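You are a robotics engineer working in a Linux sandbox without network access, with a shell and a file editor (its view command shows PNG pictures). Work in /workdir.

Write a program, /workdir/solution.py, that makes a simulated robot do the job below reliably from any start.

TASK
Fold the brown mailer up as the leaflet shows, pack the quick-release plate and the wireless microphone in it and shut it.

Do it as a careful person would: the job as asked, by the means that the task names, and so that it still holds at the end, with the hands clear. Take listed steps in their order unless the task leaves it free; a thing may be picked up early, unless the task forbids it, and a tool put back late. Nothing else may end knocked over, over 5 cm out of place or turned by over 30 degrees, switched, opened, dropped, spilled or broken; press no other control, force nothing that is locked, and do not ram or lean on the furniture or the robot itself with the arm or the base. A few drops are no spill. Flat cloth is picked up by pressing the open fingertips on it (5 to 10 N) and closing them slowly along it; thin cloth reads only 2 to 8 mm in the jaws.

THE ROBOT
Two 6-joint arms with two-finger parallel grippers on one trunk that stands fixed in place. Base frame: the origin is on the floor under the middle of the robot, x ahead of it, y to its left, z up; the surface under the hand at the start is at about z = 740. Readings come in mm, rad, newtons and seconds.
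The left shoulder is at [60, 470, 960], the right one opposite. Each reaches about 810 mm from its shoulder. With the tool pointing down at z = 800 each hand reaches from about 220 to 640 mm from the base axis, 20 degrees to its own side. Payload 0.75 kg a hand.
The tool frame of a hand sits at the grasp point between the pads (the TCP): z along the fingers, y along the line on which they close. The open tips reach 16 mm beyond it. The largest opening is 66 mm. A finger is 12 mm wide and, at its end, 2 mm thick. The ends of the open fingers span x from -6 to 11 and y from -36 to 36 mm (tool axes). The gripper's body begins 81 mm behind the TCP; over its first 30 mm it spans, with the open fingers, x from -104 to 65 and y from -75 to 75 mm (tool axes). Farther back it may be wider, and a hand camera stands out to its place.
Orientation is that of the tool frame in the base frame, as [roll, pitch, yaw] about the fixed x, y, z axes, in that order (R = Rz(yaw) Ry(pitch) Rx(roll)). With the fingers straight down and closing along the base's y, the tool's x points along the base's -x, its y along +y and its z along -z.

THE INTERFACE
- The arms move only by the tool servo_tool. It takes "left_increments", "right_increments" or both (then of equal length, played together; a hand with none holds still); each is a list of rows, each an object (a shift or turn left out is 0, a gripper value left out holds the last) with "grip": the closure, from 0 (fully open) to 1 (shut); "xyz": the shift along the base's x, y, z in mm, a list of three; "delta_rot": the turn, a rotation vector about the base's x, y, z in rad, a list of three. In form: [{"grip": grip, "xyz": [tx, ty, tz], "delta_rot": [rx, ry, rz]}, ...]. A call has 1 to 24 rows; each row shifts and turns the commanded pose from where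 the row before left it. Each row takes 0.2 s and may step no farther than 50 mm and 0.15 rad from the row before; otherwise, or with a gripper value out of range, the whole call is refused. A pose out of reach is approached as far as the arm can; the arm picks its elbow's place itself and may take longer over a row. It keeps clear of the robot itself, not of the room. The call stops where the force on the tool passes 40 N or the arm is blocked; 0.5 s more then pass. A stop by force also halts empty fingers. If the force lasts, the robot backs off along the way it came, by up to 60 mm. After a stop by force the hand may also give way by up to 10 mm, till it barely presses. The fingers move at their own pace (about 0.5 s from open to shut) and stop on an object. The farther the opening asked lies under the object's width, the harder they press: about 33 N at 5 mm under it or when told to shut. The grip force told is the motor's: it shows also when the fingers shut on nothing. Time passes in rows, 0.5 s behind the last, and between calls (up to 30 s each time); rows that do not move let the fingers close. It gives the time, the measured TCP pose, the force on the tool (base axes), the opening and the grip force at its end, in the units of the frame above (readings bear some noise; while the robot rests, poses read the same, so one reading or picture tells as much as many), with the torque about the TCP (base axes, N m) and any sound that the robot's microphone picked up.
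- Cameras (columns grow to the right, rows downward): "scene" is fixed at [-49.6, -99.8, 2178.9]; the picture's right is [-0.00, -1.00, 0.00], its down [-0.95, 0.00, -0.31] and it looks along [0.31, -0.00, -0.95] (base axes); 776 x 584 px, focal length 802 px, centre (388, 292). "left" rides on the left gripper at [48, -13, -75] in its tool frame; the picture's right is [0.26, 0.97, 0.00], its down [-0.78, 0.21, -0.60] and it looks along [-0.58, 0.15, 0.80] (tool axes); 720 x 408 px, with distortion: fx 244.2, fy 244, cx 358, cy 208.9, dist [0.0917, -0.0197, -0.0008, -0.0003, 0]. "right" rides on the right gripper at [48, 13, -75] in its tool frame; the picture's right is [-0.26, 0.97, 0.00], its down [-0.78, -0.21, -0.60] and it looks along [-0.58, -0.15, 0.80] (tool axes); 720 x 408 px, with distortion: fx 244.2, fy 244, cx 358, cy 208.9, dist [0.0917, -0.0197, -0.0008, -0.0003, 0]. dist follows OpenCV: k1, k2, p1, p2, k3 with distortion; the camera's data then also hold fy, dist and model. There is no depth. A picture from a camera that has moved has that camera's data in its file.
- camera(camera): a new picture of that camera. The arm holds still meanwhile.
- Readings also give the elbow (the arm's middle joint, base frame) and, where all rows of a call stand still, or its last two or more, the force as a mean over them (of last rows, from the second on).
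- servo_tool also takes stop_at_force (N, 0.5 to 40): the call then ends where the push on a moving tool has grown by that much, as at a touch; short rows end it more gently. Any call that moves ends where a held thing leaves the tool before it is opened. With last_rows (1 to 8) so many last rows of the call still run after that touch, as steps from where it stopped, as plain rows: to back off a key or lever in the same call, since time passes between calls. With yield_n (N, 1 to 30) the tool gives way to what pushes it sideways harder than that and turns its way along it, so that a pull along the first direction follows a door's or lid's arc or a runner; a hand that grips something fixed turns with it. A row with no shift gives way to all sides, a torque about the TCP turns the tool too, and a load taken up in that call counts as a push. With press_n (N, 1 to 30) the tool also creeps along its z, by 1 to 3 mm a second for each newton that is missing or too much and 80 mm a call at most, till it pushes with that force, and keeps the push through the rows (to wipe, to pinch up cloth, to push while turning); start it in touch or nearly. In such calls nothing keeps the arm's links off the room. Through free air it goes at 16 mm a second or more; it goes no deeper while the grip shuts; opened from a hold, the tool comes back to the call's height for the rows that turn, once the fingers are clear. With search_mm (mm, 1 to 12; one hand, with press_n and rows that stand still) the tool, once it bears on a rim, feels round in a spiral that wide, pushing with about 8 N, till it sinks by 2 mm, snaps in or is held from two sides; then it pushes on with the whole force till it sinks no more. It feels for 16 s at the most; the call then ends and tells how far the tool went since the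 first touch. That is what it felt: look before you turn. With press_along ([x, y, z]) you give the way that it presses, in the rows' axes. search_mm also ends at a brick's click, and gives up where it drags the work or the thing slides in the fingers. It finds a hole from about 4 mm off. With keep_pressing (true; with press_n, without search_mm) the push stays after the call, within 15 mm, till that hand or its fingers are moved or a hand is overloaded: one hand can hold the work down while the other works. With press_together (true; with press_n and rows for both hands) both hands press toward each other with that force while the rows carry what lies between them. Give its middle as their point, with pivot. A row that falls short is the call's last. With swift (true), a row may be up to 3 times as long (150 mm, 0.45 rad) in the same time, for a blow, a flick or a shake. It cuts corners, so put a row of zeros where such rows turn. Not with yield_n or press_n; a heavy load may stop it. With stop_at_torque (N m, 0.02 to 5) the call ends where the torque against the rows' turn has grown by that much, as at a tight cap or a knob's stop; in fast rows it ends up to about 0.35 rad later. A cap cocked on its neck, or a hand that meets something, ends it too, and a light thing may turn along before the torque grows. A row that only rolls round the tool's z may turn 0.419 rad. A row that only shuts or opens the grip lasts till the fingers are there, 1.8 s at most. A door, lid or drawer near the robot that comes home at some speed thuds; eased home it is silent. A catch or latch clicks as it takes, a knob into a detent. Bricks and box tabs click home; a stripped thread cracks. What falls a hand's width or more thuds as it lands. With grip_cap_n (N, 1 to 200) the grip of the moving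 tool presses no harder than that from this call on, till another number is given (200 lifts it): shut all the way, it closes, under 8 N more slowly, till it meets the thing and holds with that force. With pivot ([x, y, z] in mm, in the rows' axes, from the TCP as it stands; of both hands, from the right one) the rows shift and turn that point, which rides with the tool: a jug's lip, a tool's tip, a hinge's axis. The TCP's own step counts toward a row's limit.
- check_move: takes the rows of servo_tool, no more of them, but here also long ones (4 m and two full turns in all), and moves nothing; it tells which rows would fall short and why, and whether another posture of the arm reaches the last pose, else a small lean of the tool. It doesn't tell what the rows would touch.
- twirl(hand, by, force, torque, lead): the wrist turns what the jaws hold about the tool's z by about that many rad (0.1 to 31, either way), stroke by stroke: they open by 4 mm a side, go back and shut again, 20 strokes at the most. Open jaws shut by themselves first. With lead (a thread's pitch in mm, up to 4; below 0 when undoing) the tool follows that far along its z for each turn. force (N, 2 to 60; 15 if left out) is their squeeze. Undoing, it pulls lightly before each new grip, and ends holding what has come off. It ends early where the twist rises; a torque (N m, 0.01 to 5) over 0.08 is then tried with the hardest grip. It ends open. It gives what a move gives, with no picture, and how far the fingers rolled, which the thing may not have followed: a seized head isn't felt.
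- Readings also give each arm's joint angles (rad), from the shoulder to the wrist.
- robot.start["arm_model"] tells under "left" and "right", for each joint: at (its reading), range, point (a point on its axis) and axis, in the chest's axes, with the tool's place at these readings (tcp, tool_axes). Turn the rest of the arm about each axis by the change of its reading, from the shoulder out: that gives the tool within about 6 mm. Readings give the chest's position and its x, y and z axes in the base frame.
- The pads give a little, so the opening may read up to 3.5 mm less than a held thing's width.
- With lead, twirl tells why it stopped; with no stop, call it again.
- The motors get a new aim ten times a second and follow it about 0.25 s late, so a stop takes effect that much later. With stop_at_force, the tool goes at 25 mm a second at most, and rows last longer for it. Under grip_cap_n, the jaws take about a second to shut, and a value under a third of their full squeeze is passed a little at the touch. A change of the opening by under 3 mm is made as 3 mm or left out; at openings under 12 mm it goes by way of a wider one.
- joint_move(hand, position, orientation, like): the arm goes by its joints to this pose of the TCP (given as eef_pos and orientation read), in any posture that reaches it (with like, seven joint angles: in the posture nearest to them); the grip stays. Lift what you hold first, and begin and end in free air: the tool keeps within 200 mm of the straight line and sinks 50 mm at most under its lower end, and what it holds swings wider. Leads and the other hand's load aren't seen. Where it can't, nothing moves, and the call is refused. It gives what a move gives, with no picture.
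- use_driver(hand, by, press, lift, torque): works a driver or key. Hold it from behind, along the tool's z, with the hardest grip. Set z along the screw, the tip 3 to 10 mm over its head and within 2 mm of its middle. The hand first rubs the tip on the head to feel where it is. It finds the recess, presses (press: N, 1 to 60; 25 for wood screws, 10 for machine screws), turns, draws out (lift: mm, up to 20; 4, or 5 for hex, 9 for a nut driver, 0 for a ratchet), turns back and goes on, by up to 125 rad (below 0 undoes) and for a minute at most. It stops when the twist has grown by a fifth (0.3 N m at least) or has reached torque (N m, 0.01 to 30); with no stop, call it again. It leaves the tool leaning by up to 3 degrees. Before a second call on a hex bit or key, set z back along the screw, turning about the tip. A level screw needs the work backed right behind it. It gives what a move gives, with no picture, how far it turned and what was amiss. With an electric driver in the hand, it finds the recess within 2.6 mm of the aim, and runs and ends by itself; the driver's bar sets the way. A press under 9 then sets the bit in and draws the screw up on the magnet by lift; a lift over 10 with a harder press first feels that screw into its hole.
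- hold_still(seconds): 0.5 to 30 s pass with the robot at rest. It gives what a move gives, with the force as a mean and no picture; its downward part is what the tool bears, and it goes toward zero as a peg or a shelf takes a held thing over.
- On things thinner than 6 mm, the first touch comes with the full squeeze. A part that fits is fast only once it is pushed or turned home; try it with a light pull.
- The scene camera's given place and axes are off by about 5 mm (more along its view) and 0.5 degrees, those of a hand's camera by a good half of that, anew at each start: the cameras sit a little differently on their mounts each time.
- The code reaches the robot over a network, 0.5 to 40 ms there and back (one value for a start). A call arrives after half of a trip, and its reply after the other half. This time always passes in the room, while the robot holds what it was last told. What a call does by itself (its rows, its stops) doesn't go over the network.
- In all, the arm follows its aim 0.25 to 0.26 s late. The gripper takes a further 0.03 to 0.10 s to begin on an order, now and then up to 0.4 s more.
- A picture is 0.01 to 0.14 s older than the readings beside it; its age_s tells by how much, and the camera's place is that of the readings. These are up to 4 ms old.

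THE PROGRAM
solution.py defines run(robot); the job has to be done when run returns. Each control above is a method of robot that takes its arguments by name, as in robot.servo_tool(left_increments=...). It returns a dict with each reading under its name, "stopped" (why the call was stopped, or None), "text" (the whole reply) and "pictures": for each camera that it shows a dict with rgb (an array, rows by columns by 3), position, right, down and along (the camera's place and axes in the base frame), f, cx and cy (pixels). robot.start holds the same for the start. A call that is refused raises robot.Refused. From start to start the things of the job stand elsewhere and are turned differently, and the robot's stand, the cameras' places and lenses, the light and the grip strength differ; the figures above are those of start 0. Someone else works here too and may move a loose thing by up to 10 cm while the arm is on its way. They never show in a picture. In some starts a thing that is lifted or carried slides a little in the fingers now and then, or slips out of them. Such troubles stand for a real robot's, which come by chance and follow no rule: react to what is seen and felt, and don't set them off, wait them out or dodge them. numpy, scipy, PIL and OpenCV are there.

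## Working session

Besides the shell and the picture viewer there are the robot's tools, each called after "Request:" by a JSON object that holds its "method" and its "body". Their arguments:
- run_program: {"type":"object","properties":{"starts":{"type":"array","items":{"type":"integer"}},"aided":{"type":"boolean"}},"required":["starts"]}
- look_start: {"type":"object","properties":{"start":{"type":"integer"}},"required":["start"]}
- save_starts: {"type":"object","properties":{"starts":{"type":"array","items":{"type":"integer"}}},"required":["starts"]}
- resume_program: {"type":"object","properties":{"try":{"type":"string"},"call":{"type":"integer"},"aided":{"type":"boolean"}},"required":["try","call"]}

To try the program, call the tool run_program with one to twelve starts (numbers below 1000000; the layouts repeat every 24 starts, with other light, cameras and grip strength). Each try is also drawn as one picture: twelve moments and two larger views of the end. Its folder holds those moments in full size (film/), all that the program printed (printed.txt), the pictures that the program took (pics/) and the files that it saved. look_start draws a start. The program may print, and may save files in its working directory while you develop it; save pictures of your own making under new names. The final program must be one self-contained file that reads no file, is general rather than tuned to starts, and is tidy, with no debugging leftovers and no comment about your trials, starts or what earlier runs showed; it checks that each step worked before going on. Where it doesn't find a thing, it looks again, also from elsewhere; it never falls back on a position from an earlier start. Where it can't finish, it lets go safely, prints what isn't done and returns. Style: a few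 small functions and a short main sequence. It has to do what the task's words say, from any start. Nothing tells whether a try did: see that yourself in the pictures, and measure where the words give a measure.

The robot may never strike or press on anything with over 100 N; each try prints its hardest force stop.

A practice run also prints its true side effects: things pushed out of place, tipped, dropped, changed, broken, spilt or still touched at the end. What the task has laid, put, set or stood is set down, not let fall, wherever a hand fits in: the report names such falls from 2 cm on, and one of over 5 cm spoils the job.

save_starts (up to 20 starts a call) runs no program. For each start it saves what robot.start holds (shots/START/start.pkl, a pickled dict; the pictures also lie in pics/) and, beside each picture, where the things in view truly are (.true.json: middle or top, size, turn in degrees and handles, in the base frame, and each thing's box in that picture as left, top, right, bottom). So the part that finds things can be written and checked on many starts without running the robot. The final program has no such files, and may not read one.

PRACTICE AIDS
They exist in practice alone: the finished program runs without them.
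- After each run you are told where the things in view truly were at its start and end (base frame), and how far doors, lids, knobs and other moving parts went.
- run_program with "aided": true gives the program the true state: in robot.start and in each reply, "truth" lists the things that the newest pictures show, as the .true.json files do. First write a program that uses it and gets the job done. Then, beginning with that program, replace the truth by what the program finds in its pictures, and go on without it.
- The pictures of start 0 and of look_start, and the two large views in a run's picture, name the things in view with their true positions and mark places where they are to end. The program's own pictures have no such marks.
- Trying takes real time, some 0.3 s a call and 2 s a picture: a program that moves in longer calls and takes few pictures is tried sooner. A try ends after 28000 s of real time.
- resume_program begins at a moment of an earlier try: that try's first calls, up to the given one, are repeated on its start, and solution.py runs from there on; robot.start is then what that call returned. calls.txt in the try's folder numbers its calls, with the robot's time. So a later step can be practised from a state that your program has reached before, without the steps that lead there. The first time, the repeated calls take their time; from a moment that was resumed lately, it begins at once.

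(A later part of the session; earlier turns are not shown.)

Request:
{"method": "run_program", "body": {"starts": [225,320,303,305,307,309,311,312,313,316,317,318]}}

```text
start 225: the program ran to its end; ended at 959 s after 570 calls; force stops 0; side effects: none; picture: runs/090_start225/film.png
truly, at the start (base frame, mm): brown mailer middle [364.0, -14.0, 741.0], turned -54.0 degrees; quick-release plate middle [484.0, 354.0, 748.0], turned -145.0 degrees; brown mailer inside top [367.0, -12.0, 743.0], turned -54.0 degrees; wireless microphone middle [557.0, -251.0, 749.0], turned -14.0 degrees; brown mailer left wall top middle [268.0, 120.0, 741.0], turned to 0.0 degrees (shut 90.0, open 0.0); brown mailer left outer wall middle [288.0, 91.0, 741.0], turned to 0.0 degrees (shut 90.0, open 0.0); brown mailer left inner wall middle [248.0, 148.0, 741.0], turned to 0.0 degrees (shut 90.0, open 0.0); brown mailer left front ear middle [218.0, 32.0, 741.0], turned to -0.0 degrees (shut 90.0, open 0.0); brown mailer left back ear middle [367.0, 139.0, 741.0], turned to 0.0 degrees (shut 90.0, open 0.0); brown mailer front wall middle [288.0, -68.0, 741.0], turned to 0.0 degrees (shut 90.0, open 0.0); brown mailer back wall middle [439.0, 40.0, 741.0], turned to -0.0 degrees (shut 90.0, open 0.0); brown mailer left lid wing middle [450.0, 183.0, 741.0], turned to 0.0 degrees (shut 90.0, open 0.0); brown mailer lid middle [514.0, 93.0, 741.0], turned to -0.0 degrees (shut 90.0, open 0.0); brown mailer right outer wall middle [439.0, -120.0, 741.0], turned to 0.0 degrees (shut 90.0, open 0.0); brown mailer right front ear middle [360.0, -167.0, 741.0], turned to -0.0 degrees (shut 90.0, open 0.0); brown mailer right back ear middle [509.0, -60.0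, 741.0], turned to 0.0 degrees (shut 90.0, open 0.0)
truly, at the end (base frame, mm): brown mailer left wall top middle [354.0, 97.0, 805.0], turned to 81.6 degrees (shut 90.0, open 0.0); brown mailer right wall top middle [361.0, -93.0, 805.0], turned to 81.5 degrees (shut 90.0, open 0.0); brown mailer left outer wall middle [354.0, 101.0, 773.0], turned to 89.6 degrees (shut 90.0, open 0.0); brown mailer right outer wall middle [361.0, -96.0, 773.0], turned to 89.6 degrees (shut 90.0, open 0.0); brown mailer left inner wall middle [354.0, 94.0, 774.0], turned to 97.7 degrees (shut 90.0, open 0.0); brown mailer left lid wing middle [355.0, 90.0, 779.0], turned to 89.1 degrees (shut 90.0, open 0.0); brown mailer right inner wall middle [361.0, -89.0, 774.0], turned to 97.8 degrees (shut 90.0, open 0.0); brown mailer right lid wing middle [361.0, -85.0, 779.0], turned to 89.1 degrees (shut 90.0, open 0.0); brown mailer lid middle [358.0, 2.0, 802.0], turned to 91.5 degrees (shut 90.0, open 0.0); brown mailer tuck flap middle [299.0, 0.0, 772.0], turned to 88.1 degrees (shut 90.0, open 0.0); brown mailer front wall middle [296.0, 0.0, 773.0], turned to 89.3 degrees (shut 90.0, open 0.0); brown mailer back wall middle [418.0, 4.0, 773.0], turned to 90.8 degrees (shut 90.0, open 0.0); leaflet middle [770.0, -341.0, 873.0], turned -101.0 degrees
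truly, parts that move: brown mailer left wall top turns from 90 (shut) to 0 (open) degrees: 0 at the start, 0 to 99.4 on the way, 81.6 at the end; brown mailer left outer wall turns from 90 (shut) to 0 (open) degrees: 0 at the start, -0.1 to 90.4 on the way, 89.6 at the end; brown mailer left inner wall turns from 90 (shut) to 0 (open) degrees: 0 at the start, 0 to 109 on the way, 97.7 at the end; brown mailer left front ear turns from 90 (shut) to 0 (open) degrees: -0 at the start, -17.2 to 170.1 on the way, 89.5 at the end; brown mailer left back ear turns from 90 (shut) to 0 (open) degrees: 0 at the start, -16.7 to 166.1 on the way, 89.6 at the end; brown mailer front wall turns from 90 (shut) to 0 (open) degrees: 0 at the start, -0.3 to 139.2 on the way, 89.3 at the end; brown mailer back wall turns from 90 (shut) to 0 (open) degrees: -0 at the start, -0.4 to 138.6 on the way, 90.8 at the end; brown mailer left lid wing turns from 90 (shut) to 0 (open) degrees: 0 at the start, -0.1 to 107.4 on the way, 89.1 at the end
The mailer is folded, packed and shut.

start 320: the program ran to its end; ended at 1014 s after 609 calls; force stops 0; side effects: none; picture: runs/090_start320/film.png
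truly, at the start (base frame, mm): brown mailer middle [442.0, -37.0, 741.0], turned 134.0 degrees; quick-release plate middle [502.0, 281.0, 748.0], turned 161.0 degrees; brown mailer inside top [440.0, -40.0, 743.0], turned 134.0 degrees; wireless microphone middle [451.0, -497.0, 749.0], turned -141.0 degrees; brown mailer left lid wing middle [386.0, -245.0, 741.0], turned to 0.0 degrees (shut 90.0, open 0.0); brown mailer lid middle [310.0, -165.0, 741.0], turned to -0.0 degrees (shut 90.0, open 0.0); brown mailer left back ear middle [462.0, -189.0, 741.0], turned to 0.0 degrees (shut 90.0, open 0.0); brown mailer back wall middle [375.0, -102.0, 741.0], turned to -0.0 degrees (shut 90.0, open 0.0); brown mailer tuck flap middle [247.0, -226.0, 741.0], turned to -0.0 degrees (shut 90.0, open 0.0); brown mailer left outer wall middle [533.0, -130.0, 741.0], turned to 0.0 degrees (shut 90.0, open 0.0); brown mailer right inner wall middle [304.0, 106.0, 741.0], turned to 0.0 degrees (shut 90.0, open 0.0); brown mailer right wall top middle [328.0, 82.0, 741.0], turned to 0.0 degrees (shut 90.0, open 0.0); brown mailer right lid wing middle [232.0, -87.0, 741.0], turned to 0.0 degrees (shut 90.0, open 0.0); brown mailer right outer wall middle [352.0, 57.0, 741.0], turned to 0.0 degrees (shut 90.0, open 0.0); brown mailer left wall top middle [557.0, -155.0, 741.0], turned to 0.0 degrees (shut 90.0, open 0.0); brown mailer right back ear middle [291.0, -13.0, 741.0], turned to 0.0 degrees (shut 90.0, open 0.0)
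truly, at the end (base frame, mm): brown mailer right wall top middle [370.0, -103.0, 805.0], turned to 80.9 degrees (shut 90.0, open 0.0); brown mailer right outer wall middle [370.0, -106.0, 773.0], turned to 89.6 degrees (shut 90.0, open 0.0); brown mailer right inner wall middle [370.0, -99.0, 775.0], turned to 98.4 degrees (shut 90.0, open 0.0); brown mailer right lid wing middle [370.0, -95.0, 779.0], turned to 89.0 degrees (shut 90.0, open 0.0); brown mailer left wall top middle [365.0, 87.0, 805.0], turned to 80.6 degrees (shut 90.0, open 0.0); brown mailer left outer wall middle [365.0, 91.0, 773.0], turned to 89.6 degrees (shut 90.0, open 0.0); brown mailer left inner wall middle [365.0, 83.0, 775.0], turned to 98.6 degrees (shut 90.0, open 0.0); brown mailer left lid wing middle [366.0, 79.0, 779.0], turned to 89.1 degrees (shut 90.0, open 0.0); brown mailer lid middle [368.0, -8.0, 802.0], turned to 91.5 degrees (shut 90.0, open 0.0); brown mailer front wall middle [305.0, -9.0, 773.0], turned to 89.3 degrees (shut 90.0, open 0.0); brown mailer tuck flap middle [309.0, -9.0, 772.0], turned to 88.1 degrees (shut 90.0, open 0.0); brown mailer back wall middle [428.0, -6.0, 773.0], turned to 90.7 degrees (shut 90.0, open 0.0); leaflet middle [714.0, -486.0, 873.0], turned -93.0 degrees
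truly, parts that move: brown mailer left lid wing turns from 90 (shut) to 0 (open) degrees: 0 at the start, 0 to 105.4 on the way, 89.1 at the end; brown mailer lid turns from 90 (shut) to 0 (open) degrees: -0 at the start, -0.9 to 91.5 on the way, 91.5 at the end; brown mailer left back ear turns from 90 (shut) to 0 (open) degrees: 0 at the start, -16.6 to 164.7 on the way, 89.5 at the end; brown mailer back wall turns from 90 (shut) to 0 (open) degrees: -0 at the start, -0.3 to 138.7 on the way, 90.7 at the end; brown mailer tuck flap turns from 90 (shut) to 0 (open) degrees: -0 at the start, -0 to 116.3 on the way, 88.1 at the end; brown mailer left outer wall turns from 90 (shut) to 0 (open) degrees: 0 at the start, -0.1 to 90.4 on the way, 89.6 at the end; brown mailer right inner wall turns from 90 (shut) to 0 (open) degrees: 0 at the start, 0 to 108.2 on the way, 98.4 at the end; brown mailer right wall top turns from 90 (shut) to 0 (open) degrees: 0 at the start, -0.3 to 98 on the way, 80.9 at the end
The mailer is folded, packed and shut.

start 303: the program ran to its end; ended at 1060 s after 626 calls; force stops 0; side effects: none; picture: runs/090_start303/film.png
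truly, at the start (base frame, mm): brown mailer middle [337.0, 22.0, 741.0], turned 162.0 degrees; quick-release plate middle [407.0, 220.0, 748.0], turned -65.0 degrees; brown mailer inside top [335.0, 18.0, 743.0], turned 162.0 degrees; wireless microphone middle [481.0, -379.0, 749.0], turned -28.0 degrees; brown mailer lid middle [279.0, -154.0, 741.0], turned to -0.0 degrees (shut 90.0, open 0.0); brown mailer left lid wing middle [384.0, -189.0, 741.0], turned to 0.0 degrees (shut 90.0, open 0.0); brown mailer back wall middle [308.0, -67.0, 741.0], turned to -0.0 degrees (shut 90.0, open 0.0); brown mailer left back ear middle [425.0, -103.0, 741.0], turned to 0.0 degrees (shut 90.0, open 0.0); brown mailer tuck flap middle [252.0, -237.0, 741.0], turned to -0.0 degrees (shut 90.0, open 0.0); brown mailer right lid wing middle [174.0, -120.0, 741.0], turned to 0.0 degrees (shut 90.0, open 0.0); brown mailer right back ear middle [192.0, -27.0, 741.0], turned to 0.0 degrees (shut 90.0, open 0.0); brown mailer left outer wall middle [460.0, -18.0, 741.0], turned to 0.0 degrees (shut 90.0, open 0.0); brown mailer right front ear middle [249.0, 147.0, 741.0], turned to -0.0 degrees (shut 90.0, open 0.0); brown mailer right outer wall middle [213.0, 62.0, 741.0], turned to 0.0 degrees (shut 90.0, open 0.0); brown mailer left wall top middle [493.0, -29.0, 741.0], turned to 0.0 degrees (shut 90.0, open 0.0); brown mailer front wall middle [366.0, 110.0, 741.0], turned to 0.0 degrees (shut 90.0, open 0.0)
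truly, at the end (base frame, mm): brown mailer left wall top middle [362.0, 96.0, 805.0], turned to 79.8 degrees (shut 90.0, open 0.0); brown mailer right wall top middle [367.0, -94.0, 805.0], turned to 79.7 degrees (shut 90.0, open 0.0); brown mailer left outer wall middle [362.0, 100.0, 773.0], turned to 89.6 degrees (shut 90.0, open 0.0); brown mailer right outer wall middle [367.0, -97.0, 773.0], turned to 89.7 degrees (shut 90.0, open 0.0); brown mailer left inner wall middle [362.0, 93.0, 775.0], turned to 99.5 degrees (shut 90.0, open 0.0); brown mailer left lid wing middle [363.0, 89.0, 779.0], turned to 89.1 degrees (shut 90.0, open 0.0); brown mailer right inner wall middle [367.0, -90.0, 775.0], turned to 99.6 degrees (shut 90.0, open 0.0); brown mailer right lid wing middle [367.0, -86.0, 779.0], turned to 89.1 degrees (shut 90.0, open 0.0); brown mailer lid middle [365.0, 1.0, 802.0], turned to 91.5 degrees (shut 90.0, open 0.0); brown mailer front wall middle [302.0, 0.0, 773.0], turned to 89.3 degrees (shut 90.0, open 0.0); brown mailer tuck flap middle [305.0, 0.0, 772.0], turned to 88.1 degrees (shut 90.0, open 0.0); brown mailer back wall middle [425.0, 3.0, 773.0], turned to 90.7 degrees (shut 90.0, open 0.0); leaflet middle [717.0, -388.0, 873.0], turned -89.0 degrees
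truly, parts that move: brown mailer lid turns from 90 (shut) to 0 (open) degrees: -0 at the start, -2.5 to 91.5 on the way, 91.5 at the end; brown mailer left lid wing turns from 90 (shut) to 0 (open) degrees: 0 at the start, 0 to 105.8 on the way, 89.1 at the end; brown mailer back wall turns from 90 (shut) to 0 (open) degrees: -0 at the start, -0.3 to 138.6 on the way, 90.7 at the end; brown mailer left back ear turns from 90 (shut) to 0 (open) degrees: 0 at the start, -17.1 to 166.5 on the way, 89.5 at the end; brown mailer tuck flap turns from 90 (shut) to 0 (open) degrees: -0 at the start, -0 to 120.3 on the way, 88.1 at the end; brown mailer right lid wing turns from 90 (shut) to 0 (open) degrees: 0 at the start, -0.1 to 106.9 on the way, 89.1 at the end; brown mailer right back ear turns from 90 (shut) to 0 (open) degrees: 0 at the start, -16.9 to 166.7 on the way, 89.6 at the end; brown mailer left outer wall turns from 90 (shut) to 0 (open) degrees: 0 at the start, -0.1 to 90.4 on the way, 89.6 at the end
The mailer is folded, packed and shut.

start 305: the program ran to its end; ended at 960 s after 571 calls; force stops 0; side effects: none; picture: runs/090_start305/film.png
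truly, at the start (base frame, mm): brown mailer middle [365.0, -16.0, 741.0], turned -59.0 degrees; quick-release plate middle [634.0, 241.0, 748.0], turned -171.0 degrees; brown mailer inside top [368.0, -13.0, 743.0], turned -59.0 degrees; wireless microphone middle [284.0, -228.0, 749.0], turned -3.0 degrees; brown mailer right front ear middle [349.0, -168.0, 741.0], turned to -0.0 degrees (shut 90.0, open 0.0); brown mailer front wall middle [285.0, -63.0, 741.0], turned to 0.0 degrees (shut 90.0, open 0.0); brown mailer right outer wall middle [432.0, -127.0, 741.0], turned to 0.0 degrees (shut 90.0, open 0.0); brown mailer right wall top middle [450.0, -157.0, 741.0], turned to 0.0 degrees (shut 90.0, open 0.0); brown mailer right inner wall middle [468.0, -186.0, 741.0], turned to 0.0 degrees (shut 90.0, open 0.0); brown mailer right back ear middle [506.0, -73.0, 741.0], turned to 0.0 degrees (shut 90.0, open 0.0); brown mailer left front ear middle [223.0, 42.0, 741.0], turned to -0.0 degrees (shut 90.0, open 0.0); brown mailer back wall middle [444.0, 33.0, 741.0], turned to -0.0 degrees (shut 90.0, open 0.0); brown mailer left outer wall middle [297.0, 96.0, 741.0], turned to 0.0 degrees (shut 90.0, open 0.0); brown mailer left wall top middle [279.0, 126.0, 741.0], turned to 0.0 degrees (shut 90.0, open 0.0); brown mailer left back ear middle [380.0, 137.0, 741.0], turned to 0.0 degrees (shut 90.0, open 0.0); brown mailer right lid wing middle [580.0, -14.0, 741.0], turned to 0.0 degrees (shut 90.0, open 0.0)
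truly, at the end (base frame, mm): brown mailer middle [359.0, -10.0, 741.0], turned -91.0 degrees; brown mailer right wall top middle [358.0, -105.0, 805.0], turned to 80.2 degrees (shut 90.0, open 0.0); brown mailer right outer wall middle [358.0, -108.0, 773.0], turned to 89.6 degrees (shut 90.0, open 0.0); brown mailer right inner wall middle [358.0, -101.0, 775.0], turned to 99.1 degrees (shut 90.0, open 0.0); brown mailer left wall top middle [361.0, 86.0, 805.0], turned to 81.2 degrees (shut 90.0, open 0.0); brown mailer left outer wall middle [361.0, 89.0, 773.0], turned to 89.6 degrees (shut 90.0, open 0.0); brown mailer left inner wall middle [361.0, 82.0, 775.0], turned to 98.0 degrees (shut 90.0, open 0.0); brown mailer left lid wing middle [361.0, 78.0, 779.0], turned to 89.1 degrees (shut 90.0, open 0.0); brown mailer lid middle [360.0, -10.0, 802.0], turned to 91.3 degrees (shut 90.0, open 0.0); brown mailer front wall middle [297.0, -9.0, 773.0], turned to 89.3 degrees (shut 90.0, open 0.0); brown mailer back wall middle [420.0, -10.0, 773.0], turned to 90.9 degrees (shut 90.0, open 0.0); leaflet middle [750.0, -277.0, 873.0], turned -80.0 degrees
truly, parts that move: brown mailer right front ear turns from 90 (shut) to 0 (open) degrees: -0 at the start, -17.1 to 168.8 on the way, 89.5 at the end; brown mailer front wall turns from 90 (shut) to 0 (open) degrees: 0 at the start, -0.9 to 138.9 on the way, 89.3 at the end; brown mailer right outer wall turns from 90 (shut) to 0 (open) degrees: 0 at the start, -0.1 to 96.1 on the way, 89.6 at the end; brown mailer right wall top turns from 90 (shut) to 0 (open) degrees: 0 at the start, 0 to 98.9 on the way, 80.2 at the end; brown mailer right inner wall turns from 90 (shut) to 0 (open) degrees: 0 at the start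, 0 to 109.7 on the way, 99.1 at the end; brown mailer right back ear turns from 90 (shut) to 0 (open) degrees: 0 at the start, -16.9 to 166.1 on the way, 89.6 at the end; brown mailer left front ear turns from 90 (shut) to 0 (open) degrees: -0 at the start, -16.4 to 172 on the way, 89.5 at the end; brown mailer back wall turns from 90 (shut) to 0 (open) degrees: -0 at the start, -0.3 to 139.3 on the way, 90.9 at the end
The mailer is folded, packed and shut.

start 307: the program ran to its end; ended at 1050 s after 625 calls; force stops 0; side effects: none; picture: runs/090_start307/film.png
truly, at the start (base frame, mm): brown mailer middle [411.0, -49.0, 741.0], turned 138.0 degrees; quick-release plate middle [476.0, 329.0, 748.0], turned 112.0 degrees; brown mailer inside top [409.0, -52.0, 743.0], turned 138.0 degrees; wireless microphone middle [406.0, -409.0, 749.0], turned 137.0 degrees; brown mailer left lid wing middle [368.0, -261.0, 741.0], turned to 0.0 degrees (shut 90.0, open 0.0); brown mailer right wall top middle [290.0, 62.0, 741.0], turned to 0.0 degrees (shut 90.0, open 0.0); brown mailer right inner wall middle [264.0, 85.0, 741.0], turned to 0.0 degrees (shut 90.0, open 0.0); brown mailer lid middle [287.0, -186.0, 741.0], turned to -0.0 degrees (shut 90.0, open 0.0); brown mailer left back ear middle [440.0, -199.0, 741.0], turned to 0.0 degrees (shut 90.0, open 0.0); brown mailer right outer wall middle [315.0, 38.0, 741.0], turned to 0.0 degrees (shut 90.0, open 0.0); brown mailer back wall middle [349.0, -118.0, 741.0], turned to -0.0 degrees (shut 90.0, open 0.0); brown mailer right back ear middle [259.0, -34.0, 741.0], turned to 0.0 degrees (shut 90.0, open 0.0); brown mailer right front ear middle [383.0, 101.0, 741.0], turned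 to -0.0 degrees (shut 90.0, open 0.0); brown mailer tuck flap middle [228.0, -250.0, 741.0], turned to -0.0 degrees (shut 90.0, open 0.0); brown mailer left outer wall middle [507.0, -137.0, 741.0], turned to 0.0 degrees (shut 90.0, open 0.0); brown mailer left wall top middle [533.0, -160.0, 741.0], turned to 0.0 degrees (shut 90.0, open 0.0)
truly, at the end (base frame, mm): brown mailer left wall top middle [356.0, 98.0, 805.0], turned to 80.7 degrees (shut 90.0, open 0.0); brown mailer left outer wall middle [356.0, 101.0, 773.0], turned to 89.6 degrees (shut 90.0, open 0.0); brown mailer right wall top middle [369.0, -92.0, 805.0], turned to 80.3 degrees (shut 90.0, open 0.0); brown mailer left inner wall middle [356.0, 94.0, 775.0], turned to 98.5 degrees (shut 90.0, open 0.0); brown mailer right outer wall middle [369.0, -96.0, 773.0], turned to 89.6 degrees (shut 90.0, open 0.0); brown mailer left lid wing middle [357.0, 90.0, 779.0], turned to 89.1 degrees (shut 90.0, open 0.0); brown mailer right inner wall middle [369.0, -89.0, 775.0], turned to 99.0 degrees (shut 90.0, open 0.0); brown mailer lid middle [363.0, 3.0, 802.0], turned to 91.2 degrees (shut 90.0, open 0.0); brown mailer front wall middle [301.0, -2.0, 773.0], turned to 89.2 degrees (shut 90.0, open 0.0); brown mailer tuck flap middle [304.0, -1.0, 772.0], turned to 88.4 degrees (shut 90.0, open 0.0); brown mailer back wall middle [423.0, 7.0, 773.0], turned to 91.0 degrees (shut 90.0, open 0.0); leaflet middle [764.0, -387.0, 873.0], turned -89.0 degrees
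truly, parts that move: brown mailer left lid wing turns from 90 (shut) to 0 (open) degrees: 0 at the start, 0 to 103.9 on the way, 89.1 at the end; brown mailer right wall top turns from 90 (shut) to 0 (open) degrees: 0 at the start, -0.2 to 97.9 on the way, 80.3 at the end; brown mailer right inner wall turns from 90 (shut) to 0 (open) degrees: 0 at the start, 0 to 109.4 on the way, 99 at the end; brown mailer lid turns from 90 (shut) to 0 (open) degrees: -0 at the start, -0.7 to 91.2 on the way, 91.2 at the end; brown mailer left back ear turns from 90 (shut) to 0 (open) degrees: 0 at the start, -17 to 165.4 on the way, 89.5 at the end; brown mailer right outer wall turns from 90 (shut) to 0 (open) degrees: 0 at the start, -0.2 to 94.3 on the way, 89.6 at the end; brown mailer back wall turns from 90 (shut) to 0 (open) degrees: -0 at the start, -0.3 to 139 on the way, 91 at the end; brown mailer right back ear turns from 90 (shut) to 0 (open) degrees: 0 at the start, -16.6 to 162.8 on the way, 89.6 at the end
The mailer is folded, packed and shut.

start 309: the program ran to its end; ended at 1023 s after 630 calls; force stops 0; side effects: none; picture: runs/090_start309/film.png
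truly, at the start (base frame, mm): brown mailer middle [321.0, -18.0, 741.0], turned -61.0 degrees; quick-release plate middle [570.0, 232.0, 748.0], turned 66.0 degrees; brown mailer inside top [324.0, -16.0, 743.0], turned -61.0 degrees; wireless microphone middle [286.0, -317.0, 749.0], turned -12.0 degrees; brown mailer right front ear middle [299.0, -169.0, 741.0], turned to -0.0 degrees (shut 90.0, open 0.0); brown mailer right outer wall middle [383.0, -132.0, 741.0], turned to 0.0 degrees (shut 90.0, open 0.0); brown mailer right wall top middle [400.0, -162.0, 741.0], turned to 0.0 degrees (shut 90.0, open 0.0); brown mailer left back ear middle [343.0, 134.0, 741.0], turned to 0.0 degrees (shut 90.0, open 0.0); brown mailer right inner wall middle [416.0, -192.0, 741.0], turned to 0.0 degrees (shut 90.0, open 0.0); brown mailer left outer wall middle [258.0, 96.0, 741.0], turned to 0.0 degrees (shut 90.0, open 0.0); brown mailer front wall middle [239.0, -62.0, 741.0], turned to 0.0 degrees (shut 90.0, open 0.0); brown mailer left wall top middle [242.0, 127.0, 741.0], turned to 0.0 degrees (shut 90.0, open 0.0); brown mailer left inner wall middle [225.0, 157.0, 741.0], turned to 0.0 degrees (shut 90.0, open 0.0); brown mailer left lid wing middle [431.0, 168.0, 741.0], turned to 0.0 degrees (shut 90.0, open 0.0); brown mailer right back ear middle [460.0, -81.0, 741.0], turned to 0.0 degrees (shut 90.0, open 0.0); brown mailer back wall middle [403.0, 27.0, 741.0], turned to -0.0 degrees (shut 90.0, open 0.0)
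truly, at the end (base frame, mm): brown mailer right wall top middle [371.0, -102.0, 805.0], turned to 80.2 degrees (shut 90.0, open 0.0); brown mailer right outer wall middle [371.0, -105.0, 773.0], turned to 89.6 degrees (shut 90.0, open 0.0); brown mailer left wall top middle [361.0, 88.0, 805.0], turned to 79.7 degrees (shut 90.0, open 0.0); brown mailer right inner wall middle [371.0, -98.0, 775.0], turned to 99.1 degrees (shut 90.0, open 0.0); brown mailer right lid wing middle [371.0, -94.0, 779.0], turned to 89.1 degrees (shut 90.0, open 0.0); brown mailer left outer wall middle [361.0, 91.0, 773.0], turned to 89.6 degrees (shut 90.0, open 0.0); brown mailer left inner wall middle [361.0, 84.0, 775.0], turned to 99.5 degrees (shut 90.0, open 0.0); brown mailer left lid wing middle [362.0, 80.0, 779.0], turned to 89.1 degrees (shut 90.0, open 0.0); leaflet middle [679.0, -386.0, 873.0], turned -103.0 degrees; brown mailer lid middle [367.0, -7.0, 802.0], turned to 91.5 degrees (shut 90.0, open 0.0); brown mailer front wall middle [304.0, -10.0, 773.0], turned to 89.3 degrees (shut 90.0, open 0.0); brown mailer tuck flap middle [307.0, -10.0, 772.0], turned to 88.1 degrees (shut 90.0, open 0.0); brown mailer back wall middle [427.0, -4.0, 773.0], turned to 90.7 degrees (shut 90.0, open 0.0)
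truly, parts that move: brown mailer right front ear turns from 90 (shut) to 0 (open) degrees: -0 at the start, -16.1 to 169.8 on the way, 89.5 at the end; brown mailer right outer wall turns from 90 (shut) to 0 (open) degrees: 0 at the start, -0.1 to 95.9 on the way, 89.6 at the end; brown mailer right wall top turns from 90 (shut) to 0 (open) degrees: 0 at the start, 0 to 98.2 on the way, 80.2 at the end; brown mailer left back ear turns from 90 (shut) to 0 (open) degrees: 0 at the start, -16.8 to 164.5 on the way, 89.6 at the end; brown mailer right inner wall turns from 90 (shut) to 0 (open) degrees: 0 at the start, 0 to 109.6 on the way, 99.1 at the end; brown mailer left outer wall turns from 90 (shut) to 0 (open) degrees: 0 at the start, -0.1 to 90.4 on the way, 89.6 at the end; brown mailer front wall turns from 90 (shut) to 0 (open) degrees: 0 at the start, 0 to 139.2 on the way, 89.3 at the end; brown mailer left wall top turns from 90 (shut) to 0 (open) degrees: 0 at the start, 0 to 98.3 on the way, 79.7 at the end
Backing off: a finger has landed on the quick-release plate
Backing off: the microphone is not where it should be
The mailer is folded, packed and shut.

start 311: the program ran to its end; ended at 949 s after 570 calls; force stops 0; side effects: none; picture: runs/090_start311/film.png
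truly, at the start (base frame, mm): brown mailer middle [345.0, -53.0, 741.0], turned -77.0 degrees; quick-release plate middle [568.0, 166.0, 748.0], turned 88.0 degrees; brown mailer inside top [349.0, -52.0, 743.0], turned -77.0 degrees; wireless microphone middle [495.0, -396.0, 749.0], turned 46.0 degrees; brown mailer right inner wall middle [390.0, -247.0, 741.0], turned to 0.0 degrees (shut 90.0, open 0.0); brown mailer right wall top middle [382.0, -213.0, 741.0], turned to 0.0 degrees (shut 90.0, open 0.0); brown mailer left outer wall middle [315.0, 74.0, 741.0], turned to 0.0 degrees (shut 90.0, open 0.0); brown mailer left back ear middle [406.0, 87.0, 741.0], turned to 0.0 degrees (shut 90.0, open 0.0); brown mailer left wall top middle [307.0, 107.0, 741.0], turned to 0.0 degrees (shut 90.0, open 0.0); brown mailer right outer wall middle [374.0, -180.0, 741.0], turned to 0.0 degrees (shut 90.0, open 0.0); brown mailer left inner wall middle [299.0, 141.0, 741.0], turned to 0.0 degrees (shut 90.0, open 0.0); brown mailer right back ear middle [462.0, -151.0, 741.0], turned to 0.0 degrees (shut 90.0, open 0.0); brown mailer left front ear middle [227.0, 45.0, 741.0], turned to -0.0 degrees (shut 90.0, open 0.0); brown mailer back wall middle [435.0, -32.0, 741.0], turned to -0.0 degrees (shut 90.0, open 0.0); brown mailer right front ear middle [283.0, -193.0, 741.0], turned to -0.0 degrees (shut 90.0, open 0.0); brown mailer left lid wing middle [500.0, 97.0, 741.0], turned to 0.0 degrees (shut 90.0, open 0.0)
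truly, at the end (base frame, mm): brown mailer left wall top middle [362.0, 99.0, 805.0], turned to 80.9 degrees (shut 90.0, open 0.0); brown mailer right wall top middle [362.0, -92.0, 805.0], turned to 80.1 degrees (shut 90.0, open 0.0); brown mailer left outer wall middle [362.0, 102.0, 773.0], turned to 89.6 degrees (shut 90.0, open 0.0); brown mailer right outer wall middle [362.0, -95.0, 773.0], turned to 89.6 degrees (shut 90.0, open 0.0); brown mailer left inner wall middle [362.0, 95.0, 775.0], turned to 98.4 degrees (shut 90.0, open 0.0); brown mailer right inner wall middle [362.0, -88.0, 775.0], turned to 99.2 degrees (shut 90.0, open 0.0); brown mailer left lid wing middle [363.0, 91.0, 779.0], turned to 89.1 degrees (shut 90.0, open 0.0); brown mailer right lid wing middle [363.0, -84.0, 779.0], turned to 89.1 degrees (shut 90.0, open 0.0); brown mailer lid middle [363.0, 4.0, 802.0], turned to 91.5 degrees (shut 90.0, open 0.0); brown mailer front wall middle [300.0, 4.0, 773.0], turned to 89.2 degrees (shut 90.0, open 0.0); brown mailer tuck flap middle [304.0, 4.0, 772.0], turned to 88.1 degrees (shut 90.0, open 0.0); brown mailer back wall middle [423.0, 4.0, 773.0], turned to 90.7 degrees (shut 90.0, open 0.0); leaflet middle [739.0, -340.0, 873.0], turned -81.0 degrees
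truly, parts that move: brown mailer right inner wall turns from 90 (shut) to 0 (open) degrees: 0 at the start, 0 to 109.8 on the way, 99.2 at the end; brown mailer right wall top turns from 90 (shut) to 0 (open) degrees: 0 at the start, 0 to 93.7 on the way, 80.1 at the end; brown mailer left outer wall turns from 90 (shut) to 0 (open) degrees: 0 at the start, -0.1 to 90.4 on the way, 89.6 at the end; brown mailer left back ear turns from 90 (shut) to 0 (open) degrees: 0 at the start, -17.4 to 165.4 on the way, 89.6 at the end; brown mailer left wall top turns from 90 (shut) to 0 (open) degrees: 0 at the start, -0.1 to 98.3 on the way, 80.9 at the end; brown mailer right outer wall turns from 90 (shut) to 0 (open) degrees: 0 at the start, -0.1 to 97.1 on the way, 89.6 at the end; brown mailer left inner wall turns from 90 (shut) to 0 (open) degrees: 0 at the start, 0 to 109.3 on the way, 98.4 at the end; brown mailer right back ear turns from 90 (shut) to 0 (open) degrees: 0 at the start, -17.1 to 166.1 on the way, 89.6 at the end
The mailer is folded, packed and shut.

start 312: the program ran to its end; ended at 1056 s after 653 calls; force stops 0; side effects: none; picture: runs/090_start312/film.png
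truly, at the start (base frame, mm): brown mailer middle [332.0, -108.0, 741.0], turned -110.0 degrees; quick-release plate middle [480.0, 315.0, 748.0], turned 138.0 degrees; brown mailer inside top [336.0, -109.0, 743.0], turned -110.0 degrees; wireless microphone middle [400.0, -347.0, 749.0], turned 119.0 degrees; brown mailer left inner wall middle [402.0, 79.0, 741.0], turned to 0.0 degrees (shut 90.0, open 0.0); brown mailer left wall top middle [390.0, 47.0, 741.0], turned to 0.0 degrees (shut 90.0, open 0.0); brown mailer left outer wall middle [378.0, 14.0, 741.0], turned to 0.0 degrees (shut 90.0, open 0.0); brown mailer left front ear middle [289.0, 39.0, 741.0], turned to -0.0 degrees (shut 90.0, open 0.0); brown mailer left back ear middle [461.0, -25.0, 741.0], turned to 0.0 degrees (shut 90.0, open 0.0); brown mailer right back ear middle [376.0, -254.0, 741.0], turned to 0.0 degrees (shut 90.0, open 0.0); brown mailer left lid wing middle [545.0, -69.0, 741.0], turned to 0.0 degrees (shut 90.0, open 0.0); brown mailer right outer wall middle [287.0, -230.0, 741.0], turned to 0.0 degrees (shut 90.0, open 0.0); brown mailer right wall top middle [275.0, -262.0, 741.0], turned to 0.0 degrees (shut 90.0, open 0.0); brown mailer front wall middle [245.0, -76.0, 741.0], turned to 0.0 degrees (shut 90.0, open 0.0); brown mailer back wall middle [420.0, -140.0, 741.0], turned to -0.0 degrees (shut 90.0, open 0.0); brown mailer right inner wall middle [263.0, -295.0, 741.0], turned to 0.0 degrees (shut 90.0, open 0.0)
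truly, at the end (base frame, mm): brown mailer left wall top middle [361.0, 107.0, 805.0], turned to 80.5 degrees (shut 90.0, open 0.0); brown mailer left outer wall middle [361.0, 110.0, 773.0], turned to 89.6 degrees (shut 90.0, open 0.0); brown mailer left inner wall middle [361.0, 103.0, 775.0], turned to 98.8 degrees (shut 90.0, open 0.0); brown mailer left lid wing middle [361.0, 99.0, 779.0], turned to 89.1 degrees (shut 90.0, open 0.0); brown mailer right wall top middle [360.0, -84.0, 805.0], turned to 81.3 degrees (shut 90.0, open 0.0); brown mailer right outer wall middle [360.0, -87.0, 773.0], turned to 89.6 degrees (shut 90.0, open 0.0); brown mailer right inner wall middle [360.0, -80.0, 775.0], turned to 98.0 degrees (shut 90.0, open 0.0); brown mailer lid middle [361.0, 11.0, 802.0], turned to 91.3 degrees (shut 90.0, open 0.0); brown mailer front wall middle [299.0, 12.0, 773.0], turned to 89.2 degrees (shut 90.0, open 0.0); brown mailer tuck flap middle [302.0, 12.0, 772.0], turned to 88.3 degrees (shut 90.0, open 0.0); brown mailer back wall middle [421.0, 11.0, 773.0], turned to 90.9 degrees (shut 90.0, open 0.0); leaflet middle [728.0, -425.0, 873.0], turned -100.0 degrees
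truly, parts that move: brown mailer left inner wall turns from 90 (shut) to 0 (open) degrees: 0 at the start, 0 to 110 on the way, 98.8 at the end; brown mailer left wall top turns from 90 (shut) to 0 (open) degrees: 0 at the start, -0.1 to 98.2 on the way, 80.5 at the end; brown mailer left outer wall turns from 90 (shut) to 0 (open) degrees: 0 at the start, -0.1 to 90.4 on the way, 89.6 at the end; brown mailer left front ear turns from 90 (shut) to 0 (open) degrees: -0 at the start, -16.9 to 170.1 on the way, 89.5 at the end; brown mailer left back ear turns from 90 (shut) to 0 (open) degrees: 0 at the start, -17.1 to 167.6 on the way, 89.6 at the end; brown mailer right back ear turns from 90 (shut) to 0 (open) degrees: 0 at the start, -16.6 to 165.5 on the way, 89.5 at the end; brown mailer left lid wing turns from 90 (shut) to 0 (open) degrees: 0 at the start, 0 to 104.7 on the way, 89.1 at the end; brown mailer right outer wall turns from 90 (shut) to 0 (open) degrees: 0 at the start, -0.1 to 96.4 on the way, 89.6 at the end
Backing off: the item is not in the fingers
The mailer is folded, packed and shut.

start 313: the program ran to its end; ended at 939 s after 554 calls; force stops 0; side effects: none; picture: runs/090_start313/film.png
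truly, at the start (base frame, mm): brown mailer middle [294.0, -19.0, 741.0], turned -104.0 degrees; quick-release plate middle [388.0, 267.0, 748.0], turned -168.0 degrees; brown mailer inside top [298.0, -20.0, 743.0], turned -104.0 degrees; wireless microphone middle [448.0, -438.0, 749.0], turned 165.0 degrees; brown mailer right lid wing middle [448.0, -171.0, 741.0], turned to 0.0 degrees (shut 90.0, open 0.0); brown mailer right back ear middle [354.0, -160.0, 741.0], turned to 0.0 degrees (shut 90.0, open 0.0); brown mailer right inner wall middle [247.0, -213.0, 741.0], turned to 0.0 degrees (shut 90.0, open 0.0); brown mailer right wall top middle [255.0, -180.0, 741.0], turned to 0.0 degrees (shut 90.0, open 0.0); brown mailer right outer wall middle [264.0, -146.0, 741.0], turned to 0.0 degrees (shut 90.0, open 0.0); brown mailer left outer wall middle [325.0, 107.0, 741.0], turned to 0.0 degrees (shut 90.0, open 0.0); brown mailer left front ear middle [234.0, 121.0, 741.0], turned to -0.0 degrees (shut 90.0, open 0.0); brown mailer front wall middle [204.0, 2.0, 741.0], turned to 0.0 degrees (shut 90.0, open 0.0); brown mailer left wall top middle [333.0, 141.0, 741.0], turned to 0.0 degrees (shut 90.0, open 0.0); brown mailer left inner wall middle [341.0, 174.0, 741.0], turned to 0.0 degrees (shut 90.0, open 0.0); brown mailer lid middle [473.0, -63.0, 741.0], turned to -0.0 degrees (shut 90.0, open 0.0); leaflet middle [635.0, -442.0, 873.0], turned -87.0 degrees
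truly, at the end (base frame, mm): brown mailer left wall top middle [356.0, 101.0, 805.0], turned to 79.8 degrees (shut 90.0, open 0.0); brown mailer left outer wall middle [356.0, 104.0, 773.0], turned to 89.6 degrees (shut 90.0, open 0.0); brown mailer right wall top middle [356.0, -90.0, 805.0], turned to 79.1 degrees (shut 90.0, open 0.0); brown mailer left inner wall middle [356.0, 97.0, 775.0], turned to 99.5 degrees (shut 90.0, open 0.0); brown mailer left lid wing middle [357.0, 93.0, 779.0], turned to 89.1 degrees (shut 90.0, open 0.0); brown mailer right outer wall middle [356.0, -93.0, 773.0], turned to 89.7 degrees (shut 90.0, open 0.0); brown mailer right inner wall middle [356.0, -86.0, 775.0], turned to 100.1 degrees (shut 90.0, open 0.0); brown mailer right lid wing middle [357.0, -82.0, 779.0], turned to 89.1 degrees (shut 90.0, open 0.0); leaflet middle [635.0, -442.0, 873.0], turned -87.0 degrees; brown mailer lid middle [357.0, 6.0, 802.0], turned to 91.5 degrees (shut 90.0, open 0.0); brown mailer front wall middle [294.0, 6.0, 773.0], turned to 89.2 degrees (shut 90.0, open 0.0); brown mailer tuck flap middle [298.0, 6.0, 772.0], turned to 88.1 degrees (shut 90.0, open 0.0); brown mailer back wall middle [417.0, 6.0, 773.0], turned to 90.7 degrees (shut 90.0, open 0.0)
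truly, parts that move: brown mailer right lid wing turns from 90 (shut) to 0 (open) degrees: 0 at the start, 0 to 103.8 on the way, 89.1 at the end; brown mailer right back ear turns from 90 (shut) to 0 (open) degrees: 0 at the start, -17.1 to 164.3 on the way, 89.6 at the end; brown mailer right inner wall turns from 90 (shut) to 0 (open) degrees: 0 at the start, 0 to 105.6 on the way, 100.1 at the end; brown mailer right wall top turns from 90 (shut) to 0 (open) degrees: 0 at the start, -0.2 to 89.5 on the way, 79.1 at the end; brown mailer right outer wall turns from 90 (shut) to 0 (open) degrees: 0 at the start, -0.2 to 96.8 on the way, 89.7 at the end; brown mailer left outer wall turns from 90 (shut) to 0 (open) degrees: 0 at the start, -0.1 to 90.4 on the way, 89.6 at the end; brown mailer left front ear turns from 90 (shut) to 0 (open) degrees: -0 at the start, -16.7 to 170.3 on the way, 89.6 at the end; brown mailer front wall turns from 90 (shut) to 0 (open) degrees: 0 at the start, -0.1 to 139 on the way, 89.2 at the end
The mailer is folded, packed and shut.

start 316: the program ran to its end; ended at 928 s after 550 calls; force stops 0; side effects: none; picture: runs/090_start316/film.png
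truly, at the start (base frame, mm): brown mailer middle [281.0, -4.0, 741.0], turned -73.0 degrees; quick-release plate middle [632.0, 256.0, 748.0], turned 3.0 degrees; brown mailer inside top [285.0, -3.0, 743.0], turned -73.0 degrees; wireless microphone middle [381.0, -326.0, 749.0], turned -113.0 degrees; brown mailer right inner wall middle [338.0, -195.0, 741.0], turned to 0.0 degrees (shut 90.0, open 0.0); brown mailer right wall top middle [329.0, -162.0, 741.0], turned to 0.0 degrees (shut 90.0, open 0.0); brown mailer right outer wall middle [319.0, -129.0, 741.0], turned to 0.0 degrees (shut 90.0, open 0.0); brown mailer right back ear middle [404.0, -95.0, 741.0], turned to 0.0 degrees (shut 90.0, open 0.0); brown mailer right front ear middle [228.0, -148.0, 741.0], turned to -0.0 degrees (shut 90.0, open 0.0); brown mailer right lid wing middle [491.0, -57.0, 741.0], turned to 0.0 degrees (shut 90.0, open 0.0); brown mailer back wall middle [371.0, 22.0, 741.0], turned to -0.0 degrees (shut 90.0, open 0.0); brown mailer front wall middle [193.0, -31.0, 741.0], turned to 0.0 degrees (shut 90.0, open 0.0); brown mailer lid middle [458.0, 48.0, 741.0], turned to -0.0 degrees (shut 90.0, open 0.0); folded teal t-shirt middle [329.0, 1009.0, 771.0], turned -89.0 degrees; folded teal t-shirt middle [320.0, 1012.0, 750.0], turned -91.0 degrees; brown mailer tuck flap middle [542.0, 74.0, 741.0], turned to -0.0 degrees (shut 90.0, open 0.0)
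truly, at the end (base frame, mm): brown mailer middle [362.0, -6.0, 741.0], turned -87.0 degrees; brown mailer right wall top middle [366.0, -101.0, 805.0], turned to 79.9 degrees (shut 90.0, open 0.0); brown mailer right outer wall middle [366.0, -104.0, 773.0], turned to 89.6 degrees (shut 90.0, open 0.0); brown mailer left wall top middle [357.0, 89.0, 805.0], turned to 79.8 degrees (shut 90.0, open 0.0); brown mailer right inner wall middle [366.0, -97.0, 775.0], turned to 99.3 degrees (shut 90.0, open 0.0); brown mailer left outer wall middle [357.0, 92.0, 773.0], turned to 89.6 degrees (shut 90.0, open 0.0); brown mailer left inner wall middle [358.0, 85.0, 775.0], turned to 99.4 degrees (shut 90.0, open 0.0); brown mailer left lid wing middle [358.0, 81.0, 779.0], turned to 89.1 degrees (shut 90.0, open 0.0); brown mailer lid middle [362.0, -6.0, 802.0], turned to 91.5 degrees (shut 90.0, open 0.0); brown mailer front wall middle [300.0, -9.0, 773.0], turned to 89.3 degrees (shut 90.0, open 0.0); brown mailer back wall middle [423.0, -3.0, 773.0], turned to 90.7 degrees (shut 90.0, open 0.0); leaflet middle [731.0, -397.0, 873.0], turned -92.0 degrees
truly, parts that move: brown mailer right inner wall turns from 90 (shut) to 0 (open) degrees: 0 at the start, 0 to 109.1 on the way, 99.3 at the end; brown mailer right wall top turns from 90 (shut) to 0 (open) degrees: 0 at the start, 0 to 98.2 on the way, 79.9 at the end; brown mailer right outer wall turns from 90 (shut) to 0 (open) degrees: 0 at the start, -0.1 to 96.6 on the way, 89.6 at the end; brown mailer right back ear turns from 90 (shut) to 0 (open) degrees: 0 at the start, -16.8 to 166.3 on the way, 89.6 at the end; brown mailer right front ear turns from 90 (shut) to 0 (open) degrees: -0 at the start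, -17.4 to 170.2 on the way, 89.6 at the end; brown mailer right lid wing turns from 90 (shut) to 0 (open) degrees: 0 at the start, -0.1 to 105.1 on the way, 89.1 at the end; brown mailer back wall turns from 90 (shut) to 0 (open) degrees: -0 at the start, -0.4 to 138.4 on the way, 90.7 at the end; brown mailer front wall turns from 90 (shut) to 0 (open) degrees: 0 at the start, -0.6 to 139.7 on the way, 89.3 at the end
The mailer is folded, packed and shut.

start 317: the program ran to its end; ended at 969 s after 570 calls; force stops 0; side effects: none; picture: runs/090_start317/film.png
truly, at the start (base frame, mm): brown mailer middle [357.0, 32.0, 741.0], turned -96.0 degrees; quick-release plate middle [603.0, 224.0, 748.0], turned 65.0 degrees; brown mailer inside top [361.0, 32.0, 743.0], turned -96.0 degrees; wireless microphone middle [421.0, -226.0, 749.0], turned 139.0 degrees; brown mailer right wall top middle [340.0, -132.0, 741.0], turned to 0.0 degrees (shut 90.0, open 0.0); brown mailer right outer wall middle [343.0, -97.0, 741.0], turned to 0.0 degrees (shut 90.0, open 0.0); brown mailer right inner wall middle [336.0, -166.0, 741.0], turned to 0.0 degrees (shut 90.0, open 0.0); brown mailer right front ear middle [253.0, -80.0, 741.0], turned to -0.0 degrees (shut 90.0, open 0.0); brown mailer right back ear middle [435.0, -99.0, 741.0], turned to 0.0 degrees (shut 90.0, open 0.0); brown mailer front wall middle [265.0, 42.0, 741.0], turned to 0.0 degrees (shut 90.0, open 0.0); brown mailer back wall middle [450.0, 22.0, 741.0], turned to -0.0 degrees (shut 90.0, open 0.0); brown mailer right lid wing middle [530.0, -97.0, 741.0], turned to 0.0 degrees (shut 90.0, open 0.0); brown mailer lid middle [540.0, 12.0, 741.0], turned to -0.0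 degrees (shut 90.0, open 0.0); folded teal t-shirt middle [329.0, 1059.0, 771.0], turned -89.0 degrees; brown mailer left outer wall middle [371.0, 161.0, 741.0], turned to 0.0 degrees (shut 90.0, open 0.0); folded teal t-shirt middle [320.0, 1062.0, 750.0], turned -91.0 degrees
truly, at the end (base frame, mm): brown mailer right wall top middle [363.0, -95.0, 805.0], turned to 80.2 degrees (shut 90.0, open 0.0); brown mailer left wall top middle [361.0, 96.0, 805.0], turned to 79.5 degrees (shut 90.0, open 0.0); brown mailer right outer wall middle [364.0, -98.0, 773.0], turned to 89.6 degrees (shut 90.0, open 0.0); brown mailer left outer wall middle [361.0, 99.0, 773.0], turned to 89.7 degrees (shut 90.0, open 0.0); brown mailer right inner wall middle [363.0, -91.0, 775.0], turned to 99.1 degrees (shut 90.0, open 0.0); brown mailer left inner wall middle [361.0, 92.0, 775.0], turned to 99.8 degrees (shut 90.0, open 0.0); brown mailer right lid wing middle [364.0, -87.0, 779.0], turned to 89.1 degrees (shut 90.0, open 0.0); brown mailer left lid wing middle [362.0, 88.0, 779.0], turned to 89.1 degrees (shut 90.0, open 0.0); brown mailer lid middle [363.0, 0.0, 802.0], turned to 91.5 degrees (shut 90.0, open 0.0); brown mailer front wall middle [301.0, 0.0, 773.0], turned to 89.3 degrees (shut 90.0, open 0.0); brown mailer tuck flap middle [304.0, 0.0, 772.0], turned to 88.1 degrees (shut 90.0, open 0.0); brown mailer back wall middle [424.0, 1.0, 773.0], turned to 90.7 degrees (shut 90.0, open 0.0)
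truly, parts that move: brown mailer right wall top turns from 90 (shut) to 0 (open) degrees: 0 at the start, 0 to 98.1 on the way, 80.2 at the end; brown mailer right outer wall turns from 90 (shut) to 0 (open) degrees: 0 at the start, -0.1 to 94.3 on the way, 89.6 at the end; brown mailer right inner wall turns from 90 (shut) to 0 (open) degrees: 0 at the start, 0 to 106.5 on the way, 99.1 at the end; brown mailer right front ear turns from 90 (shut) to 0 (open) degrees: -0 at the start, -16.5 to 170.6 on the way, 89.5 at the end; brown mailer right back ear turns from 90 (shut) to 0 (open) degrees: 0 at the start, -16.7 to 163 on the way, 89.6 at the end; brown mailer front wall turns from 90 (shut) to 0 (open) degrees: 0 at the start, -0.4 to 139.3 on the way, 89.3 at the end; brown mailer back wall turns from 90 (shut) to 0 (open) degrees: -0 at the start, -0.3 to 139.4 on the way, 90.7 at the end; brown mailer right lid wing turns from 90 (shut) to 0 (open) degrees: 0 at the start, 0 to 101.4 on the way, 89.1 at the end
The mailer is folded, packed and shut.

start 318: the program ran to its end; ended at 993 s after 589 calls; force stops 0; side effects: none; picture: runs/090_start318/film.png
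truly, at the start (base frame, mm): brown mailer middle [397.0, 168.0, 741.0], turned -79.0 degrees; quick-release plate middle [612.0, 410.0, 748.0], turned 121.0 degrees; brown mailer inside top [401.0, 169.0, 743.0], turned -79.0 degrees; wireless microphone middle [491.0, -298.0, 749.0], turned 47.0 degrees; brown mailer right front ear middle [331.0, 30.0, 741.0], turned to -0.0 degrees (shut 90.0, open 0.0); brown mailer right inner wall middle [436.0, -27.0, 741.0], turned to 0.0 degrees (shut 90.0, open 0.0); brown mailer right wall top middle [429.0, 6.0, 741.0], turned to 0.0 degrees (shut 90.0, open 0.0); brown mailer right outer wall middle [423.0, 41.0, 741.0], turned to 0.0 degrees (shut 90.0, open 0.0); brown mailer left front ear middle [284.0, 270.0, 741.0], turned to -0.0 degrees (shut 90.0, open 0.0); brown mailer left outer wall middle [372.0, 296.0, 741.0], turned to 0.0 degrees (shut 90.0, open 0.0); brown mailer left wall top middle [365.0, 330.0, 741.0], turned to 0.0 degrees (shut 90.0, open 0.0); brown mailer front wall middle [306.0, 150.0, 741.0], turned to 0.0 degrees (shut 90.0, open 0.0); brown mailer left inner wall middle [359.0, 364.0, 741.0], turned to 0.0 degrees (shut 90.0, open 0.0); brown mailer left back ear middle [464.0, 306.0, 741.0], turned to 0.0 degrees (shut 90.0, open 0.0); brown mailer right back ear middle [511.0, 66.0, 741.0], turned to 0.0 degrees (shut 90.0, open 0.0); brown mailer back wall middle [489.0, 186.0, 741.0], turned to -0.0 degrees (shut 90.0, open 0.0)
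truly, at the end (base frame, mm): brown mailer middle [365.0, -5.0, 741.0], turned -89.0 degrees; brown mailer right wall top middle [366.0, -100.0, 805.0], turned to 80.5 degrees (shut 90.0, open 0.0); brown mailer right outer wall middle [366.0, -103.0, 773.0], turned to 89.6 degrees (shut 90.0, open 0.0); brown mailer right inner wall middle [366.0, -96.0, 775.0], turned to 98.8 degrees (shut 90.0, open 0.0); brown mailer left wall top middle [364.0, 90.0, 805.0], turned to 80.3 degrees (shut 90.0, open 0.0); brown mailer left outer wall middle [363.0, 94.0, 773.0], turned to 89.6 degrees (shut 90.0, open 0.0); brown mailer left inner wall middle [364.0, 87.0, 775.0], turned to 99.0 degrees (shut 90.0, open 0.0); brown mailer left lid wing middle [364.0, 83.0, 779.0], turned to 89.1 degrees (shut 90.0, open 0.0); brown mailer lid middle [365.0, -5.0, 802.0], turned to 91.1 degrees (shut 90.0, open 0.0); brown mailer front wall middle [303.0, -5.0, 773.0], turned to 89.2 degrees (shut 90.0, open 0.0); brown mailer back wall middle [425.0, -4.0, 773.0], turned to 91.1 degrees (shut 90.0, open 0.0); leaflet middle [747.0, -301.0, 873.0], turned -81.0 degrees
truly, parts that move: brown mailer right front ear turns from 90 (shut) to 0 (open) degrees: -0 at the start, -16.8 to 170.4 on the way, 89.5 at the end; brown mailer right inner wall turns from 90 (shut) to 0 (open) degrees: 0 at the start, 0 to 107.4 on the way, 98.8 at the end; brown mailer right wall top turns from 90 (shut) to 0 (open) degrees: 0 at the start, 0 to 98 on the way, 80.5 at the end; brown mailer right outer wall turns from 90 (shut) to 0 (open) degrees: 0 at the start, -0.1 to 94.7 on the way, 89.6 at the end; brown mailer left front ear turns from 90 (shut) to 0 (open) degrees: -0 at the start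, -16.5 to 170 on the way, 89.5 at the end; brown mailer left outer wall turns from 90 (shut) to 0 (open) degrees: 0 at the start, -0.1 to 90.4 on the way, 89.6 at the end; brown mailer left wall top turns from 90 (shut) to 0 (open) degrees: 0 at the start, 0 to 98.2 on the way, 80.3 at the end; brown mailer front wall turns from 90 (shut) to 0 (open) degrees: 0 at the start, 0 to 139.2 on the way, 89.2 at the end
The mailer is folded, packed and shut.
```

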